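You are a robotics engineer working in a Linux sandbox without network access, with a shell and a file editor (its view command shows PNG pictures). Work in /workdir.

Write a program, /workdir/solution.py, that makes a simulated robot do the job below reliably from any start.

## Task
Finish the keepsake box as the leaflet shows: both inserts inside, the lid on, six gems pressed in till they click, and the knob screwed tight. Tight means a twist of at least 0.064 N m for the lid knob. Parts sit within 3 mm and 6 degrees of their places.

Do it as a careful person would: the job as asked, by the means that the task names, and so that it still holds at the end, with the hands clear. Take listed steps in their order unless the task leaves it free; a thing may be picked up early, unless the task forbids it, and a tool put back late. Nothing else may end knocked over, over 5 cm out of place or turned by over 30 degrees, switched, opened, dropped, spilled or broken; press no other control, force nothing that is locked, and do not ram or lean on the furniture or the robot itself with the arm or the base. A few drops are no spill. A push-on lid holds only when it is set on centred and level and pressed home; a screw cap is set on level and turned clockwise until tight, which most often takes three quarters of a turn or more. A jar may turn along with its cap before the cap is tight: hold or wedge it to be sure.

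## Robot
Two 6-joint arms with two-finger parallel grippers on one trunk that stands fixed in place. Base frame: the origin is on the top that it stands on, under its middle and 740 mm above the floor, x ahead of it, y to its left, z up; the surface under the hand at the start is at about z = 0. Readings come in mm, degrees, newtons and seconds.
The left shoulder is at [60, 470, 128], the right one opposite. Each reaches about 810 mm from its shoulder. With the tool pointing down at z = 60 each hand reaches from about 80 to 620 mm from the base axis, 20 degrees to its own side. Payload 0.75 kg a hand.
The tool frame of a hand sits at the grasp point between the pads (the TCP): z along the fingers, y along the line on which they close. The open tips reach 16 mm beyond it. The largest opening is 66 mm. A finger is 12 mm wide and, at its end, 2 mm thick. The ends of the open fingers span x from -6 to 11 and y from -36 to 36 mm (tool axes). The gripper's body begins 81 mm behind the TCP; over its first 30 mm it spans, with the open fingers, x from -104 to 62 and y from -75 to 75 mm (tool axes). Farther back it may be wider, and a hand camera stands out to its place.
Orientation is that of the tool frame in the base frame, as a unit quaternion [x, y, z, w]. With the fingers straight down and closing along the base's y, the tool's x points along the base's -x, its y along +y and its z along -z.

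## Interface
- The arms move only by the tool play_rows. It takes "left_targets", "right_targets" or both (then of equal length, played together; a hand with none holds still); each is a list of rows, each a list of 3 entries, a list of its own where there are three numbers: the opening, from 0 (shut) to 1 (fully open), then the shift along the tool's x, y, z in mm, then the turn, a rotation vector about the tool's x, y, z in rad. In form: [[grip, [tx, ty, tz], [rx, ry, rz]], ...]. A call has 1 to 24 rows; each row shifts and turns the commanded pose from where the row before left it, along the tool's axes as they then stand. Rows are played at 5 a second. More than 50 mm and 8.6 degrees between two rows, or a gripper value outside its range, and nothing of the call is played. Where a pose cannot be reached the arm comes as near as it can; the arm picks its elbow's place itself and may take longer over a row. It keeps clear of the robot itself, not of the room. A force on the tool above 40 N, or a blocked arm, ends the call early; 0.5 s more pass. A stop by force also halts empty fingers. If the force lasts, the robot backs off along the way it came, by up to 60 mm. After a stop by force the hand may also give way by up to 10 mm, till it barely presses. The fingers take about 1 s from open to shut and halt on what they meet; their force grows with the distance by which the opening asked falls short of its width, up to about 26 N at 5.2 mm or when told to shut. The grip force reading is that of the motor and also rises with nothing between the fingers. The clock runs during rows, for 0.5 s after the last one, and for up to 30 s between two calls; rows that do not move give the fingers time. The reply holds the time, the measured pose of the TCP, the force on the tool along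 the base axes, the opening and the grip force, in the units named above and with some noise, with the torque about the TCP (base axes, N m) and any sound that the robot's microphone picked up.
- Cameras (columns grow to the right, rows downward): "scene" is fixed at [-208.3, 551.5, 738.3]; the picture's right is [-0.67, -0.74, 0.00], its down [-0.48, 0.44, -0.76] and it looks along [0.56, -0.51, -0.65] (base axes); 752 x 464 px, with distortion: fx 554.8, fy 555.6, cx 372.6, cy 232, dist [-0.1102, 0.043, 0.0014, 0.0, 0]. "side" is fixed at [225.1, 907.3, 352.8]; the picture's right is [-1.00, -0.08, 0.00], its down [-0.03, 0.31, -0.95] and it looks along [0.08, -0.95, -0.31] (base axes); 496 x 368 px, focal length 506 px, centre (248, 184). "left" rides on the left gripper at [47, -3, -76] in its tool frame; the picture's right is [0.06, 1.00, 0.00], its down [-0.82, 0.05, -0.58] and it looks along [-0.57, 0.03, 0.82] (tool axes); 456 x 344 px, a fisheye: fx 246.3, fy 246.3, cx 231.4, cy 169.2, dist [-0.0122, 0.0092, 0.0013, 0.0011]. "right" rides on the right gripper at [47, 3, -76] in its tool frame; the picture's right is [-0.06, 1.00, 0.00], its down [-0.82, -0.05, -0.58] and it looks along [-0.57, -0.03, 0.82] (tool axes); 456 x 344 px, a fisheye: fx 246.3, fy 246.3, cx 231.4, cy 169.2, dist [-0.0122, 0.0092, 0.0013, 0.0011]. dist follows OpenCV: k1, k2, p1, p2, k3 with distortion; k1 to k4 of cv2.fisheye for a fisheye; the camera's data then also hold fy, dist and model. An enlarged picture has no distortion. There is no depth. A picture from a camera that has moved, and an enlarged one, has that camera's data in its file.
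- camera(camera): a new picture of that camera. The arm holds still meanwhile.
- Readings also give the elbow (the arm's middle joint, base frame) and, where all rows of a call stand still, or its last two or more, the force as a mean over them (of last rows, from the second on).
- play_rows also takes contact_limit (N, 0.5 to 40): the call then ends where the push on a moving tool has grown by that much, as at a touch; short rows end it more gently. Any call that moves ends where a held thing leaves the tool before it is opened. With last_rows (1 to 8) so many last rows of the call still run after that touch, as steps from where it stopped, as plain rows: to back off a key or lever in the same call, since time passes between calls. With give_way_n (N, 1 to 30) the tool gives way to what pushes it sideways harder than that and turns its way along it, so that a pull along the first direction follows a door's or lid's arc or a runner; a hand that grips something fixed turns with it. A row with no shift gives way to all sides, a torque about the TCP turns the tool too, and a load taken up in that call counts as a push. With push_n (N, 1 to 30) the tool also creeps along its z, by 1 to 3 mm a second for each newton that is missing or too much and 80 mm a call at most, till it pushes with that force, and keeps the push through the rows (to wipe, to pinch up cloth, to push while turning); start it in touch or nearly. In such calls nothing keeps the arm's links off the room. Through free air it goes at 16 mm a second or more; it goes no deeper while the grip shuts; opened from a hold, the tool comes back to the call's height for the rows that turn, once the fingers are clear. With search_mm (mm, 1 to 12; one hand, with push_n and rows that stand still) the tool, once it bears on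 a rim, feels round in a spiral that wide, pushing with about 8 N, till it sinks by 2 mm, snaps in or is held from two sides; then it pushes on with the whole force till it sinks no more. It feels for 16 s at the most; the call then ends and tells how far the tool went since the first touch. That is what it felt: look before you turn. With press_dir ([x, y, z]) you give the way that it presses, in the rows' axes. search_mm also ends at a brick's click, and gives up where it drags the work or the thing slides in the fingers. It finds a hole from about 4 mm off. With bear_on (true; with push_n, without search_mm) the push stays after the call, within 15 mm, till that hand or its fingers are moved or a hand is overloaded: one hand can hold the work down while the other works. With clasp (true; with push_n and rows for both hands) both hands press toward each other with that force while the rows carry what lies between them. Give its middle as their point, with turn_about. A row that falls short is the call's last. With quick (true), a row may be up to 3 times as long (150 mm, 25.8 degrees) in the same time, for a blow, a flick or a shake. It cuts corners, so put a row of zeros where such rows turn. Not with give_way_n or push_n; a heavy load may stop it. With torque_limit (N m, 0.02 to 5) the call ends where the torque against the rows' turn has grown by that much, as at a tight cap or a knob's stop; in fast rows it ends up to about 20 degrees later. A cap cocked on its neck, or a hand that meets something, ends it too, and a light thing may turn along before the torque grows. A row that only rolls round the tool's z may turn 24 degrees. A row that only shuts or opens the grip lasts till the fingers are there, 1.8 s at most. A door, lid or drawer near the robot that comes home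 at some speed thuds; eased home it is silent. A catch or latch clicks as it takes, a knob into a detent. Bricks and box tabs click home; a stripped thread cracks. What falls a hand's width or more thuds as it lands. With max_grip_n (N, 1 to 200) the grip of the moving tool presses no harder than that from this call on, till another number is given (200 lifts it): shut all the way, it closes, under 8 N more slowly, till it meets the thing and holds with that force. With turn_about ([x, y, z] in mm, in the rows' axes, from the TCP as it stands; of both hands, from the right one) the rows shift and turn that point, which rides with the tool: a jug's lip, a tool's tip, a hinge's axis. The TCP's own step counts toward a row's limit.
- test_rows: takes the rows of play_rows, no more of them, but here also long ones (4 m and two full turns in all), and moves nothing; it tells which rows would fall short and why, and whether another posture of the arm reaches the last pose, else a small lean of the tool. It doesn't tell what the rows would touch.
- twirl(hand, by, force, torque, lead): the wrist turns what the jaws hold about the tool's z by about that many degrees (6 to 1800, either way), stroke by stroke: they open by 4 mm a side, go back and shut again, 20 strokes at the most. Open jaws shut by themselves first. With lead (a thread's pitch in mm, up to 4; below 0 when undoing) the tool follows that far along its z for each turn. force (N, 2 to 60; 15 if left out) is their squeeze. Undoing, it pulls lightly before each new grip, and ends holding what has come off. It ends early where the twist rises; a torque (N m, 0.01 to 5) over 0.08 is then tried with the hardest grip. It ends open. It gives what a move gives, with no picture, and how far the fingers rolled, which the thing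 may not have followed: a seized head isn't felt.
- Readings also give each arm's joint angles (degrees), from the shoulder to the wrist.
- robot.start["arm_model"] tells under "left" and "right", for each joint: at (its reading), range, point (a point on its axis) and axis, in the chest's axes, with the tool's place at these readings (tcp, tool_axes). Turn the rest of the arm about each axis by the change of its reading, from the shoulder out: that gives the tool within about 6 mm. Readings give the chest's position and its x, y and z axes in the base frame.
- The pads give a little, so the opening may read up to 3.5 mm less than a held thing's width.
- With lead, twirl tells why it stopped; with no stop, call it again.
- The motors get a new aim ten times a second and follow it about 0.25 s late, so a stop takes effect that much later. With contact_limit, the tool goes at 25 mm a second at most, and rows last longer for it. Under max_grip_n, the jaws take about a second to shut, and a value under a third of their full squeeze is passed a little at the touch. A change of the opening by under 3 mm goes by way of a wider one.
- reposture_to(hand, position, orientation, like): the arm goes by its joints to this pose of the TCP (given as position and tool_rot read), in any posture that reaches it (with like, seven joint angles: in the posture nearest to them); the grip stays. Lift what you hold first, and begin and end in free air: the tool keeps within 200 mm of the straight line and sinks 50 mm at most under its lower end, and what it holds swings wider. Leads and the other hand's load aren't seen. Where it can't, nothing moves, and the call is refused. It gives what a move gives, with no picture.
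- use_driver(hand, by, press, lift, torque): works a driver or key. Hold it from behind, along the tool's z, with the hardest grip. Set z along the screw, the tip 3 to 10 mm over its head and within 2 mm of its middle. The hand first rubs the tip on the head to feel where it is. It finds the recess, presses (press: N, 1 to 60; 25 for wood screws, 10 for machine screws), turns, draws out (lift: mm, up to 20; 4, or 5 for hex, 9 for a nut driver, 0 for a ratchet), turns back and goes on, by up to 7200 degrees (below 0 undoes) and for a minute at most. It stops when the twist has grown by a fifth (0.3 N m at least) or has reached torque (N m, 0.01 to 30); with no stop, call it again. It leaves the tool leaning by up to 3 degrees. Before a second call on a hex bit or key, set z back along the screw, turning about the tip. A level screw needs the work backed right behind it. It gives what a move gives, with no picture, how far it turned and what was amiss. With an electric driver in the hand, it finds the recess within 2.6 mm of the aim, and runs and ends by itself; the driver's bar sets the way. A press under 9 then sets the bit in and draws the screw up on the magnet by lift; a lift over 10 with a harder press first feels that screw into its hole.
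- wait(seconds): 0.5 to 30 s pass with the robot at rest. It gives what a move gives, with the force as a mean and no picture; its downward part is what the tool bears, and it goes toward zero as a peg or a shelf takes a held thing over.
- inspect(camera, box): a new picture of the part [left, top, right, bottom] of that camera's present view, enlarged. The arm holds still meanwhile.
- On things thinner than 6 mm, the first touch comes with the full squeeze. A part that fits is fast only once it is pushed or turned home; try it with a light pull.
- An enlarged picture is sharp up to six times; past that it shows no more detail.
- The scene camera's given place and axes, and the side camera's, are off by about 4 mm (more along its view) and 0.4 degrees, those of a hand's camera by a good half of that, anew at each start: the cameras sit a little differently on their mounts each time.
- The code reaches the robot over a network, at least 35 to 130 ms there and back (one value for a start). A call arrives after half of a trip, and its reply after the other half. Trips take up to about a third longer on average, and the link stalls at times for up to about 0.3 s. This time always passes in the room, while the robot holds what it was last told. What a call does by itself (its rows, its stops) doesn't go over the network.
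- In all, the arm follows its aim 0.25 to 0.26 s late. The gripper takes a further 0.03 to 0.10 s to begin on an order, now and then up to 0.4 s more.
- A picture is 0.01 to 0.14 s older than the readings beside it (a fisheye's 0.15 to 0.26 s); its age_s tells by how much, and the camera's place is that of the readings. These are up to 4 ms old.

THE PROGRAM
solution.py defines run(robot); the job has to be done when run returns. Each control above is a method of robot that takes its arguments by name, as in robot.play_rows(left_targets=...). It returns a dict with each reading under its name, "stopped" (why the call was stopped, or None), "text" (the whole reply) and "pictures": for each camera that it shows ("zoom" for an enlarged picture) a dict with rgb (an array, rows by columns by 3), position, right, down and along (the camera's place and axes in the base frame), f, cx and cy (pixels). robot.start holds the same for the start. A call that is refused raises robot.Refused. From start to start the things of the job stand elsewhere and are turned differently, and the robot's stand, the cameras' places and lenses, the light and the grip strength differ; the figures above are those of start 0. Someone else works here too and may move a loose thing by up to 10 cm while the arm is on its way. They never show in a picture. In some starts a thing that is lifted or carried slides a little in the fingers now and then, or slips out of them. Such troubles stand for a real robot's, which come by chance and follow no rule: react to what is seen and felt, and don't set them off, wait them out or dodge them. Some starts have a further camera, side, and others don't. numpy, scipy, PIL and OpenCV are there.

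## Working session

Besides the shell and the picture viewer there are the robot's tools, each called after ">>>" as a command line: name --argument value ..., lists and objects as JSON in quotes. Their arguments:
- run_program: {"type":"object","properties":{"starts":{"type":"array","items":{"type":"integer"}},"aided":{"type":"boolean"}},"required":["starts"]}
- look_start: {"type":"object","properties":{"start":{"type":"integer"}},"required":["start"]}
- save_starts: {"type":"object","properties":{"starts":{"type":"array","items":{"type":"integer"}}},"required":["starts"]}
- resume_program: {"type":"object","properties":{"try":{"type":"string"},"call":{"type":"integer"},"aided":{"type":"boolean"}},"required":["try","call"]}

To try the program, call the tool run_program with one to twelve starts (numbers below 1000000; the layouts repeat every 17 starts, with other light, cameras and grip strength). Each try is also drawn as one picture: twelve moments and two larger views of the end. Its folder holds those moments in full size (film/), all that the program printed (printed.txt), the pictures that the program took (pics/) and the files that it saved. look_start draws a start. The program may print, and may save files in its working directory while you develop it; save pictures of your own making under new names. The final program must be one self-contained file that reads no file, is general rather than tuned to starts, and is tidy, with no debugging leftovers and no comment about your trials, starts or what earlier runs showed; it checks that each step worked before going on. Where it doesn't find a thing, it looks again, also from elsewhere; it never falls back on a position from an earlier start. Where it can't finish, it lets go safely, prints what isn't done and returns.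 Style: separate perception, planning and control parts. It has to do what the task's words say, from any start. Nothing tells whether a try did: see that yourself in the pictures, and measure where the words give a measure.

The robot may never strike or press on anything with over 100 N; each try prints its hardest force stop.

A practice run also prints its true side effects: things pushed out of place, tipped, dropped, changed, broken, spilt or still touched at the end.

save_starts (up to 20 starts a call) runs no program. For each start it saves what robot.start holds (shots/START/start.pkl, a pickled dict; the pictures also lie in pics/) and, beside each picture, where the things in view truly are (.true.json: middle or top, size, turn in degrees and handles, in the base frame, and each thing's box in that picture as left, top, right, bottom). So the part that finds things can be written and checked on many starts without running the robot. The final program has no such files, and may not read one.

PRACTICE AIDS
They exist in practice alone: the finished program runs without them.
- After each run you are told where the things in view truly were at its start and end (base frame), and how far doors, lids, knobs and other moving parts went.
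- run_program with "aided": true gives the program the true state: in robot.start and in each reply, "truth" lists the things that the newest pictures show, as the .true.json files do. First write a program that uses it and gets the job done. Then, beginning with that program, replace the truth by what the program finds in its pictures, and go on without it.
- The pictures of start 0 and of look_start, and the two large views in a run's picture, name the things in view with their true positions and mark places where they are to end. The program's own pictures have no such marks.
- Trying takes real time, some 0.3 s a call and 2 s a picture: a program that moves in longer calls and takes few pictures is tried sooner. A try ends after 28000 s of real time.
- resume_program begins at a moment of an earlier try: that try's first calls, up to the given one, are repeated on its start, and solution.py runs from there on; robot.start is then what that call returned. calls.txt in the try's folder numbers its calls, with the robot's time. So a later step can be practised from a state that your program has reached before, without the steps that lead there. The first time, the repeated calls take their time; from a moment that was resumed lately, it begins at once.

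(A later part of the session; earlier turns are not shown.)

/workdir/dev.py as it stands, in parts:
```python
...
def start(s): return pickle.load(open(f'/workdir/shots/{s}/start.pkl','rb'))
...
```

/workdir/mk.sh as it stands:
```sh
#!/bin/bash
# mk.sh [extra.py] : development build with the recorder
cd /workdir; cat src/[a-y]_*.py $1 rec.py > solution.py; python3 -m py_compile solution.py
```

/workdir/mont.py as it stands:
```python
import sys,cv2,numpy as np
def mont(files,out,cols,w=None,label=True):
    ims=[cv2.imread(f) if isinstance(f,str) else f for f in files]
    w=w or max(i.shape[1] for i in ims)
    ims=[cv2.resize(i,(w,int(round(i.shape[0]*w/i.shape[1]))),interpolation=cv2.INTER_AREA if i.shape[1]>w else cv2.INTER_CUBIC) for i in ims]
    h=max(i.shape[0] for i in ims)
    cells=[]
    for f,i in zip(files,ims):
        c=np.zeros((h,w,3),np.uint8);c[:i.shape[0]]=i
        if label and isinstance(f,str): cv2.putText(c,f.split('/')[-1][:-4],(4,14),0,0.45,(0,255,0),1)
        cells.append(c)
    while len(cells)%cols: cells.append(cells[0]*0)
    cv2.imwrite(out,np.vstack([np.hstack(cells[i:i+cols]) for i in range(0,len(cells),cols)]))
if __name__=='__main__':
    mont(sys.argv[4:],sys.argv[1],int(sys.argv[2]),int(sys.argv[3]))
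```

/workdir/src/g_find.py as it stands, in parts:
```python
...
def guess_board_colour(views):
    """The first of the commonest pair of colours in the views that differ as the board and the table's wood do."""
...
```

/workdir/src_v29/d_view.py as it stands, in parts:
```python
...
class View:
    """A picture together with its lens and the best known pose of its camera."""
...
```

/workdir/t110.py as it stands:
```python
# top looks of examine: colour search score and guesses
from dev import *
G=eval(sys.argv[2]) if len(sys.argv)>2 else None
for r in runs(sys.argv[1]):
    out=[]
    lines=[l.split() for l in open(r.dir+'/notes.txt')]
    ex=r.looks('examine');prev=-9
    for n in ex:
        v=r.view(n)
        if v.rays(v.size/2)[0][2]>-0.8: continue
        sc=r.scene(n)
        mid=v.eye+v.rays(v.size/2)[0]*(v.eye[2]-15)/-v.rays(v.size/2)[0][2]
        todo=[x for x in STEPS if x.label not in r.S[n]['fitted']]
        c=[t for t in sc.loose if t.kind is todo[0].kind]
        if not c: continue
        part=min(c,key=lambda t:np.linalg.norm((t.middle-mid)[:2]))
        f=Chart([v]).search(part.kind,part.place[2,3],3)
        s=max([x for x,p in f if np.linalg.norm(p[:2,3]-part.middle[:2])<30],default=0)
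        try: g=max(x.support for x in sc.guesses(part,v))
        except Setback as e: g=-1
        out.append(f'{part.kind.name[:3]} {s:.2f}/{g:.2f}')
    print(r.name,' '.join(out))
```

```bash
cd /workdir && export OMP_NUM_THREADS=1 && ./mk.sh && (python3 t109.py 028_start193 "[(1.2,1,.8),(.8,1,1.25),(.55,.55,.55),(1.35,1.35,1.35)]" > o1.txt 2>&1 &) ; python3 t110.py 028 > o2.txt 2>&1; cat o1.txt o2.txt; ls shots | wc -l
```

```text
028_start193 (1.2, 1, 0.8) [ 0.34 -0.3   4.97] [ 0.29 -0.28  5.17] box 0.8 [('oval gem', 294)] ear0.87 kno0.51 lid0.64 ova0.53 rin0.92 rou0.84 spa0.86 spa0.45 squ0.89
028_start193 (0.8, 1, 1.25) [-0.04  0.11  4.98] [-0.09  0.13  5.18] box 1.1 [] ear0.82 kno0.53 lid0.58 ova0.53 rin0.93 rou0.82 spa0.85 spa0.45 squ0.90
028_start193 (0.55, 0.55, 0.55) [ 0.16 -0.09  4.45] [ 0.11 -0.07  4.64] box 1.4 [] ear0.80 kno0.50 lid0.54 ova0.53 rin0.93 rou0.84 spa0.84 spa0.40 squ0.88
028_start193 (1.35, 1.35, 1.35) [ 0.17 -0.1   5.26] [ 0.09 -0.07  5.46] box 1.2 [('oval gem', 774), ('oval gem', 480)] ear0.85 kno0.47 lid0.50 ova0.43 rin0.90 rou0.78 spa0.87 spa0.42 squ0.88
028_start188 rin 0.98/0.83 ear 0.80/0.95 lid 0.59/0.88 ova 0.96/0.54 ova 0.90/0.65 ova 0.97/0.74 ova 0.89/0.90 squ 0.00/-1.00 squ 0.96/0.82 squ 0.96/0.82 squ 0.98/0.80 rou 0.90/0.68 rou 0.87/0.61 kno 0.90/0.58
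028_start189 rin 0.97/0.84 rin 0.98/0.70 ear 0.82/0.94 lid 0.49/0.92 ova 0.96/0.70 ova 0.88/0.82 ova 0.91/0.81 squ 0.94/0.84 squ 1.00/0.95 squ 0.92/0.84 squ 0.97/0.94 rou 0.93/0.61 rou 0.86/0.90 rou 0.88/0.65 kno 0.74/0.56
028_start190 rin 0.97/0.69 ear 0.85/0.86 lid 0.52/0.96 ova 1.00/0.75 ova 0.97/0.86 squ 0.99/0.77 squ 0.93/0.90 squ 0.95/0.93 rou 0.89/0.63 rou 0.91/0.59 rou 0.94/0.62 kno 0.93/0.61 kno 0.97/0.59 kno 0.99/0.58 kno 0.96/0.57
028_start192 rin 0.96/0.73 ear 0.78/0.83 lid 0.55/0.94 ova 0.99/0.87 ova 0.99/0.85 ova 0.92/0.84 ova 0.93/0.81 squ 0.95/0.75 squ 0.95/0.93 squ 1.00/0.88 rou 0.81/0.76 rou 0.79/0.56 rou 0.92/0.61 rou 0.75/0.60 kno 0.70/0.64
028_start193 rin 0.97/0.78 ear 0.83/0.92 lid 0.53/0.93 ova 0.77/0.83 ova 0.79/0.98 ova 0.85/0.62 ova 0.93/0.94 ova 0.86/0.98 ova 0.80/0.79 ova 0.90/0.85 ova 0.96/0.74 ova 0.85/0.62 squ 0.94/0.92 squ 0.97/0.84 squ 0.95/0.87 rou 0.80/0.57 rou 0.90/0.61 rou 0.95/0.73 kno 0.90/0.48
028_start194 rin 0.97/0.82 ear 0.83/0.79 lid 0.45/0.89 ova 0.93/0.81 ova 0.90/0.79 ova 0.89/0.85 ova 0.93/0.78 ova 0.87/0.70 squ 1.00/0.86 squ 1.00/0.84 rou 0.89/0.62 rou 0.87/0.62 kno 0.97/0.58 kno 0.94/0.58
028_start197 rin 0.97/0.84 ear 0.81/0.87 ear 0.80/0.95 lid 0.52/0.91 ova 0.89/0.76 ova 0.87/0.82 ova 0.88/0.65 ova 0.90/0.79 squ 0.99/0.91 squ 0.99/0.76 squ 0.98/0.82 squ 0.99/0.87 rou 0.93/0.62 rou 0.86/0.69 kno 0.80/0.62 kno 0.91/0.61
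028_start199 rin 0.92/0.81 rin 0.97/0.69 ear 0.79/0.90 lid 0.43/0.92 ova 0.99/0.66 ova 0.95/0.81 ova 0.98/0.81 squ 0.99/0.87 squ 0.96/0.93 rou 0.91/0.60 rou 0.94/0.63 kno 0.90/0.58 kno 0.93/0.55
028_start200 rin 0.98/0.71 ear 0.86/0.91 lid 0.47/0.95 ova 0.96/0.66 ova 0.87/0.69 ova 0.94/0.80 squ 0.99/0.88 squ 1.00/0.77 squ 0.99/0.90 squ 0.90/0.65 squ 0.97/0.89 rou 0.91/0.60 rou 0.82/0.61 kno 0.59/0.62 kno 0.82/0.61
028_start202 rin 0.93/0.66 ear 0.81/0.85 lid 0.52/0.92 ova 0.94/0.83 ova 0.87/0.64 ova 0.94/0.86 squ 1.00/0.89 squ 1.00/0.92 rou 0.83/0.62 rou 0.99/0.66 kno 0.97/0.52
028_start203 rin 0.98/0.72 ear 0.83/0.94 lid 0.49/0.92 ova 0.87/0.58 ova 0.95/0.65 ova 0.86/0.75 ova 0.89/0.82 squ 0.96/0.72 squ 1.00/0.80 squ 0.95/0.96 squ 1.00/0.87 rou 0.78/0.61 rou 0.88/0.75 rou 0.80/0.61 kno 0.77/0.58 kno 0.87/0.58 kno 0.85/0.56
028_start205 rin 0.98/0.58 ear 0.78/0.96 lid 0.60/0.94 lid 0.58/0.92 ova 0.97/0.58 ova 0.92/0.60 ova 0.93/0.73 ova 0.97/0.69 squ 0.97/0.90 squ 0.96/0.91 squ 0.96/0.82 rou 0.95/0.72 rou 0.84/0.60 kno 0.89/0.62
17
```

>>> save_starts --starts '[300,301,302,303,304,305,306,307,308,309,310,311,312,313,314,315,316,317,318,319]'

```text
shots/300: start.pkl, pics/000_scene.true.json, pics/000_right.true.json, pics/000_left.true.json, pics/000_side.true.json
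shots/301: start.pkl, pics/000_scene.true.json, pics/000_right.true.json, pics/000_left.true.json, pics/000_side.true.json
shots/302: start.pkl, pics/000_scene.true.json, pics/000_right.true.json, pics/000_left.true.json, pics/000_side.true.json
shots/303: start.pkl, pics/000_scene.true.json, pics/000_right.true.json, pics/000_left.true.json, pics/000_side.true.json
shots/304: start.pkl, pics/000_scene.true.json, pics/000_right.true.json, pics/000_left.true.json, pics/000_side.true.json
shots/305: start.pkl, pics/000_scene.true.json, pics/000_right.true.json, pics/000_left.true.json, pics/000_side.true.json
shots/306: start.pkl, pics/000_scene.true.json, pics/000_right.true.json, pics/000_left.true.json, pics/000_side.true.json
shots/307: start.pkl, pics/000_scene.true.json, pics/000_right.true.json, pics/000_left.true.json, pics/000_side.true.json
shots/308: start.pkl, pics/000_scene.true.json, pics/000_right.true.json, pics/000_left.true.json, pics/000_side.true.json
shots/309: start.pkl, pics/000_scene.true.json, pics/000_right.true.json, pics/000_left.true.json, pics/000_side.true.json
shots/310: start.pkl, pics/000_scene.true.json, pics/000_right.true.json, pics/000_left.true.json, pics/000_side.true.json
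shots/311: start.pkl, pics/000_scene.true.json, pics/000_right.true.json, pics/000_left.true.json, pics/000_side.true.json
shots/312: start.pkl, pics/000_scene.true.json, pics/000_right.true.json, pics/000_left.true.json, pics/000_side.true.json
shots/313: start.pkl, pics/000_scene.true.json, pics/000_right.true.json, pics/000_left.true.json, pics/000_side.true.json
shots/314: start.pkl, pics/000_scene.true.json, pics/000_right.true.json, pics/000_left.true.json, pics/000_side.true.json
shots/315: start.pkl, pics/000_scene.true.json, pics/000_right.true.json, pics/000_left.true.json, pics/000_side.true.json
shots/316: start.pkl, pics/000_scene.true.json, pics/000_right.true.json, pics/000_left.true.json, pics/000_side.true.json
shots/317: start.pkl, pics/000_scene.true.json, pics/000_right.true.json, pics/000_left.true.json, pics/000_side.true.json
shots/318: start.pkl, pics/000_scene.true.json, pics/000_right.true.json, pics/000_left.true.json, pics/000_side.true.json
shots/319: start.pkl, pics/000_scene.true.json, pics/000_right.true.json, pics/000_left.true.json, pics/000_side.true.json
```

>>> save_starts --starts '[320,321,322,323,324,325,326,327,328,329,330,331,332,333,334,335,336,337,338,339]'

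```text
shots/320: start.pkl, pics/000_scene.true.json, pics/000_right.true.json, pics/000_left.true.json, pics/000_side.true.json
shots/321: start.pkl, pics/000_scene.true.json, pics/000_right.true.json, pics/000_left.true.json, pics/000_side.true.json
shots/322: start.pkl, pics/000_scene.true.json, pics/000_right.true.json, pics/000_left.true.json, pics/000_side.true.json
shots/323: start.pkl, pics/000_scene.true.json, pics/000_right.true.json, pics/000_left.true.json, pics/000_side.true.json
shots/324: start.pkl, pics/000_scene.true.json, pics/000_right.true.json, pics/000_left.true.json, pics/000_side.true.json
shots/325: start.pkl, pics/000_scene.true.json, pics/000_right.true.json, pics/000_left.true.json, pics/000_side.true.json
shots/326: start.pkl, pics/000_scene.true.json, pics/000_right.true.json, pics/000_left.true.json, pics/000_side.true.json
shots/327: start.pkl, pics/000_scene.true.json, pics/000_right.true.json, pics/000_left.true.json, pics/000_side.true.json
shots/328: start.pkl, pics/000_scene.true.json, pics/000_right.true.json, pics/000_left.true.json, pics/000_side.true.json
shots/329: start.pkl, pics/000_scene.true.json, pics/000_right.true.json, pics/000_left.true.json, pics/000_side.true.json
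shots/330: start.pkl, pics/000_scene.true.json, pics/000_right.true.json, pics/000_left.true.json, pics/000_side.true.json
shots/331: start.pkl, pics/000_scene.true.json, pics/000_right.true.json, pics/000_left.true.json, pics/000_side.true.json
shots/332: start.pkl, pics/000_scene.true.json, pics/000_right.true.json, pics/000_left.true.json, pics/000_side.true.json
shots/333: start.pkl, pics/000_scene.true.json, pics/000_right.true.json, pics/000_left.true.json, pics/000_side.true.json
shots/334: start.pkl, pics/000_scene.true.json, pics/000_right.true.json, pics/000_left.true.json, pics/000_side.true.json
shots/335: start.pkl, pics/000_scene.true.json, pics/000_right.true.json, pics/000_left.true.json, pics/000_side.true.json
shots/336: start.pkl, pics/000_scene.true.json, pics/000_right.true.json, pics/000_left.true.json, pics/000_side.true.json
shots/337: start.pkl, pics/000_scene.true.json, pics/000_right.true.json, pics/000_left.true.json, pics/000_side.true.json
shots/338: start.pkl, pics/000_scene.true.json, pics/000_right.true.json, pics/000_left.true.json, pics/000_side.true.json
shots/339: start.pkl, pics/000_scene.true.json, pics/000_right.true.json, pics/000_left.true.json, pics/000_side.true.json
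```

>>> save_starts --starts '[340,341,342,343,344,345,346,347,348,349,350,351,352,353,354,355,356,357,358,359]'

```text
shots/340: start.pkl, pics/000_scene.true.json, pics/000_right.true.json, pics/000_left.true.json, pics/000_side.true.json
shots/341: start.pkl, pics/000_scene.true.json, pics/000_right.true.json, pics/000_left.true.json, pics/000_side.true.json
shots/342: start.pkl, pics/000_scene.true.json, pics/000_right.true.json, pics/000_left.true.json, pics/000_side.true.json
shots/343: start.pkl, pics/000_scene.true.json, pics/000_right.true.json, pics/000_left.true.json, pics/000_side.true.json
shots/344: start.pkl, pics/000_scene.true.json, pics/000_right.true.json, pics/000_left.true.json, pics/000_side.true.json
shots/345: start.pkl, pics/000_scene.true.json, pics/000_right.true.json, pics/000_left.true.json, pics/000_side.true.json
shots/346: start.pkl, pics/000_scene.true.json, pics/000_right.true.json, pics/000_left.true.json, pics/000_side.true.json
shots/347: start.pkl, pics/000_scene.true.json, pics/000_right.true.json, pics/000_left.true.json, pics/000_side.true.json
shots/348: start.pkl, pics/000_scene.true.json, pics/000_right.true.json, pics/000_left.true.json, pics/000_side.true.json
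shots/349: start.pkl, pics/000_scene.true.json, pics/000_right.true.json, pics/000_left.true.json, pics/000_side.true.json
shots/350: start.pkl, pics/000_scene.true.json, pics/000_right.true.json, pics/000_left.true.json, pics/000_side.true.json
shots/351: start.pkl, pics/000_scene.true.json, pics/000_right.true.json, pics/000_left.true.json, pics/000_side.true.json
shots/352: start.pkl, pics/000_scene.true.json, pics/000_right.true.json, pics/000_left.true.json, pics/000_side.true.json
shots/353: start.pkl, pics/000_scene.true.json, pics/000_right.true.json, pics/000_left.true.json, pics/000_side.true.json
shots/354: start.pkl, pics/000_scene.true.json, pics/000_right.true.json, pics/000_left.true.json, pics/000_side.true.json
shots/355: start.pkl, pics/000_scene.true.json, pics/000_right.true.json, pics/000_left.true.json, pics/000_side.true.json
shots/356: start.pkl, pics/000_scene.true.json, pics/000_right.true.json, pics/000_left.true.json, pics/000_side.true.json
shots/357: start.pkl, pics/000_scene.true.json, pics/000_right.true.json, pics/000_left.true.json, pics/000_side.true.json
shots/358: start.pkl, pics/000_scene.true.json, pics/000_right.true.json, pics/000_left.true.json, pics/000_side.true.json
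shots/359: start.pkl, pics/000_scene.true.json, pics/000_right.true.json, pics/000_left.true.json, pics/000_side.true.json
```

>>> save_starts --starts '[360,361,362,363,364,365,366,367,368,369,370,371,372,373,374,375,376,377,378,379]'

```text
shots/360: start.pkl, pics/000_scene.true.json, pics/000_right.true.json, pics/000_left.true.json, pics/000_side.true.json
shots/361: start.pkl, pics/000_scene.true.json, pics/000_right.true.json, pics/000_left.true.json, pics/000_side.true.json
shots/362: start.pkl, pics/000_scene.true.json, pics/000_right.true.json, pics/000_left.true.json, pics/000_side.true.json
shots/363: start.pkl, pics/000_scene.true.json, pics/000_right.true.json, pics/000_left.true.json, pics/000_side.true.json
shots/364: start.pkl, pics/000_scene.true.json, pics/000_right.true.json, pics/000_left.true.json, pics/000_side.true.json
shots/365: start.pkl, pics/000_scene.true.json, pics/000_right.true.json, pics/000_left.true.json, pics/000_side.true.json
shots/366: start.pkl, pics/000_scene.true.json, pics/000_right.true.json, pics/000_left.true.json, pics/000_side.true.json
shots/367: start.pkl, pics/000_scene.true.json, pics/000_right.true.json, pics/000_left.true.json, pics/000_side.true.json
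shots/368: start.pkl, pics/000_scene.true.json, pics/000_right.true.json, pics/000_left.true.json, pics/000_side.true.json
shots/369: start.pkl, pics/000_scene.true.json, pics/000_right.true.json, pics/000_left.true.json, pics/000_side.true.json
shots/370: start.pkl, pics/000_scene.true.json, pics/000_right.true.json, pics/000_left.true.json, pics/000_side.true.json
shots/371: start.pkl, pics/000_scene.true.json, pics/000_right.true.json, pics/000_left.true.json, pics/000_side.true.json
shots/372: start.pkl, pics/000_scene.true.json, pics/000_right.true.json, pics/000_left.true.json, pics/000_side.true.json
shots/373: start.pkl, pics/000_scene.true.json, pics/000_right.true.json, pics/000_left.true.json, pics/000_side.true.json
shots/374: start.pkl, pics/000_scene.true.json, pics/000_right.true.json, pics/000_left.true.json, pics/000_side.true.json
shots/375: start.pkl, pics/000_scene.true.json, pics/000_right.true.json, pics/000_left.true.json, pics/000_side.true.json
shots/376: start.pkl, pics/000_scene.true.json, pics/000_right.true.json, pics/000_left.true.json, pics/000_side.true.json
shots/377: start.pkl, pics/000_scene.true.json, pics/000_right.true.json, pics/000_left.true.json, pics/000_side.true.json
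shots/378: start.pkl, pics/000_scene.true.json, pics/000_right.true.json, pics/000_left.true.json, pics/000_side.true.json
shots/379: start.pkl, pics/000_scene.true.json, pics/000_right.true.json, pics/000_left.true.json, pics/000_side.true.json
```

```bash
cd /workdir && export OMP_NUM_THREADS=1 && cat > t111.py <<'E'
from dev import *
R=[]
for s in range(300,380):
    st=start(s)
    for side in('left','right'):
        v=View(st['pictures'][side]);c=guess_board_colour([v])
        g=v.rgb.mean(2);hp=g-cv2.GaussianBlur(g,(0,0),1.5)
        grain=np.median(abs(hp))/np.median(g)
        l=np.log(g+12);fine=np.hypot(*np.gradient(cv2.GaussianBlur(l,(0,0),.5)));coarse=np.hypot(*np.gradient(cv2.GaussianBlur(l,(0,0),2.5)))
        sharp=np.percentile(fine,99.7)/np.percentile(coarse,99.7)
        R.append((s,side,*c,grain*100,sharp,(v.rgb.max(2)>=254).mean()))
A=np.array([r[2:] for r in R]);names='rg bg bright grain sharp sat'.split()
print(A.mean(0),A.std(0))
for k,nm in enumerate(names):
    o=np.argsort(A[:,k]);print(nm,'low',[(R[i][0],R[i][1][0],round(A[i,k],2)) for i in o[:4]],'high',[(R[i][0],R[i][1][0],round(A[i,k],2)) for i in o[-4:]])
E
python3 t111.py | sed 's/np.float64//g'
```

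```text
[ 0.16 -0.09  4.96  1.15  2.58  0.  ] [0.03 0.03 0.13 0.35 0.32 0.02]
rg low [(330, 'l', (0.1)), (353, 'l', (0.1)), (346, 'l', (0.1)), (362, 'r', (0.1))] high [(308, 'l', (0.23)), (311, 'l', (0.23)), (313, 'l', (0.24)), (303, 'r', (0.24))]
bg low [(340, 'r', (-0.19)), (366, 'r', (-0.19)), (366, 'l', (-0.17)), (303, 'r', (-0.17))] high [(336, 'l', (-0.03)), (360, 'l', (-0.03)), (346, 'l', (-0.02)), (322, 'l', (0.02))]
bright low [(339, 'r', (4.53)), (306, 'l', (4.66)), (327, 'r', (4.66)), (320, 'r', (4.66))] high [(359, 'l', (5.18)), (330, 'r', (5.27)), (307, 'l', (5.27)), (371, 'l', (5.36))]
grain low [(341, 'r', (0.6)), (317, 'r', (0.61)), (371, 'l', (0.61)), (378, 'r', (0.64))] high [(316, 'r', (1.9)), (323, 'r', (1.93)), (344, 'l', (1.94)), (360, 'r', (2.07))]
sharp low [(356, 'r', (1.96)), (339, 'r', (1.99)), (349, 'r', (2.05)), (302, 'r', (2.05))] high [(344, 'l', (3.39)), (307, 'l', (3.42)), (320, 'l', (3.45)), (304, 'l', (3.61))]
sat low [(300, 'l', (0.0)), (300, 'r', (0.0)), (302, 'r', (0.0)), (302, 'l', (0.0))] high [(338, 'r', (0.02)), (338, 'l', (0.03)), (307, 'l', (0.14)), (371, 'l', (0.17))]
```

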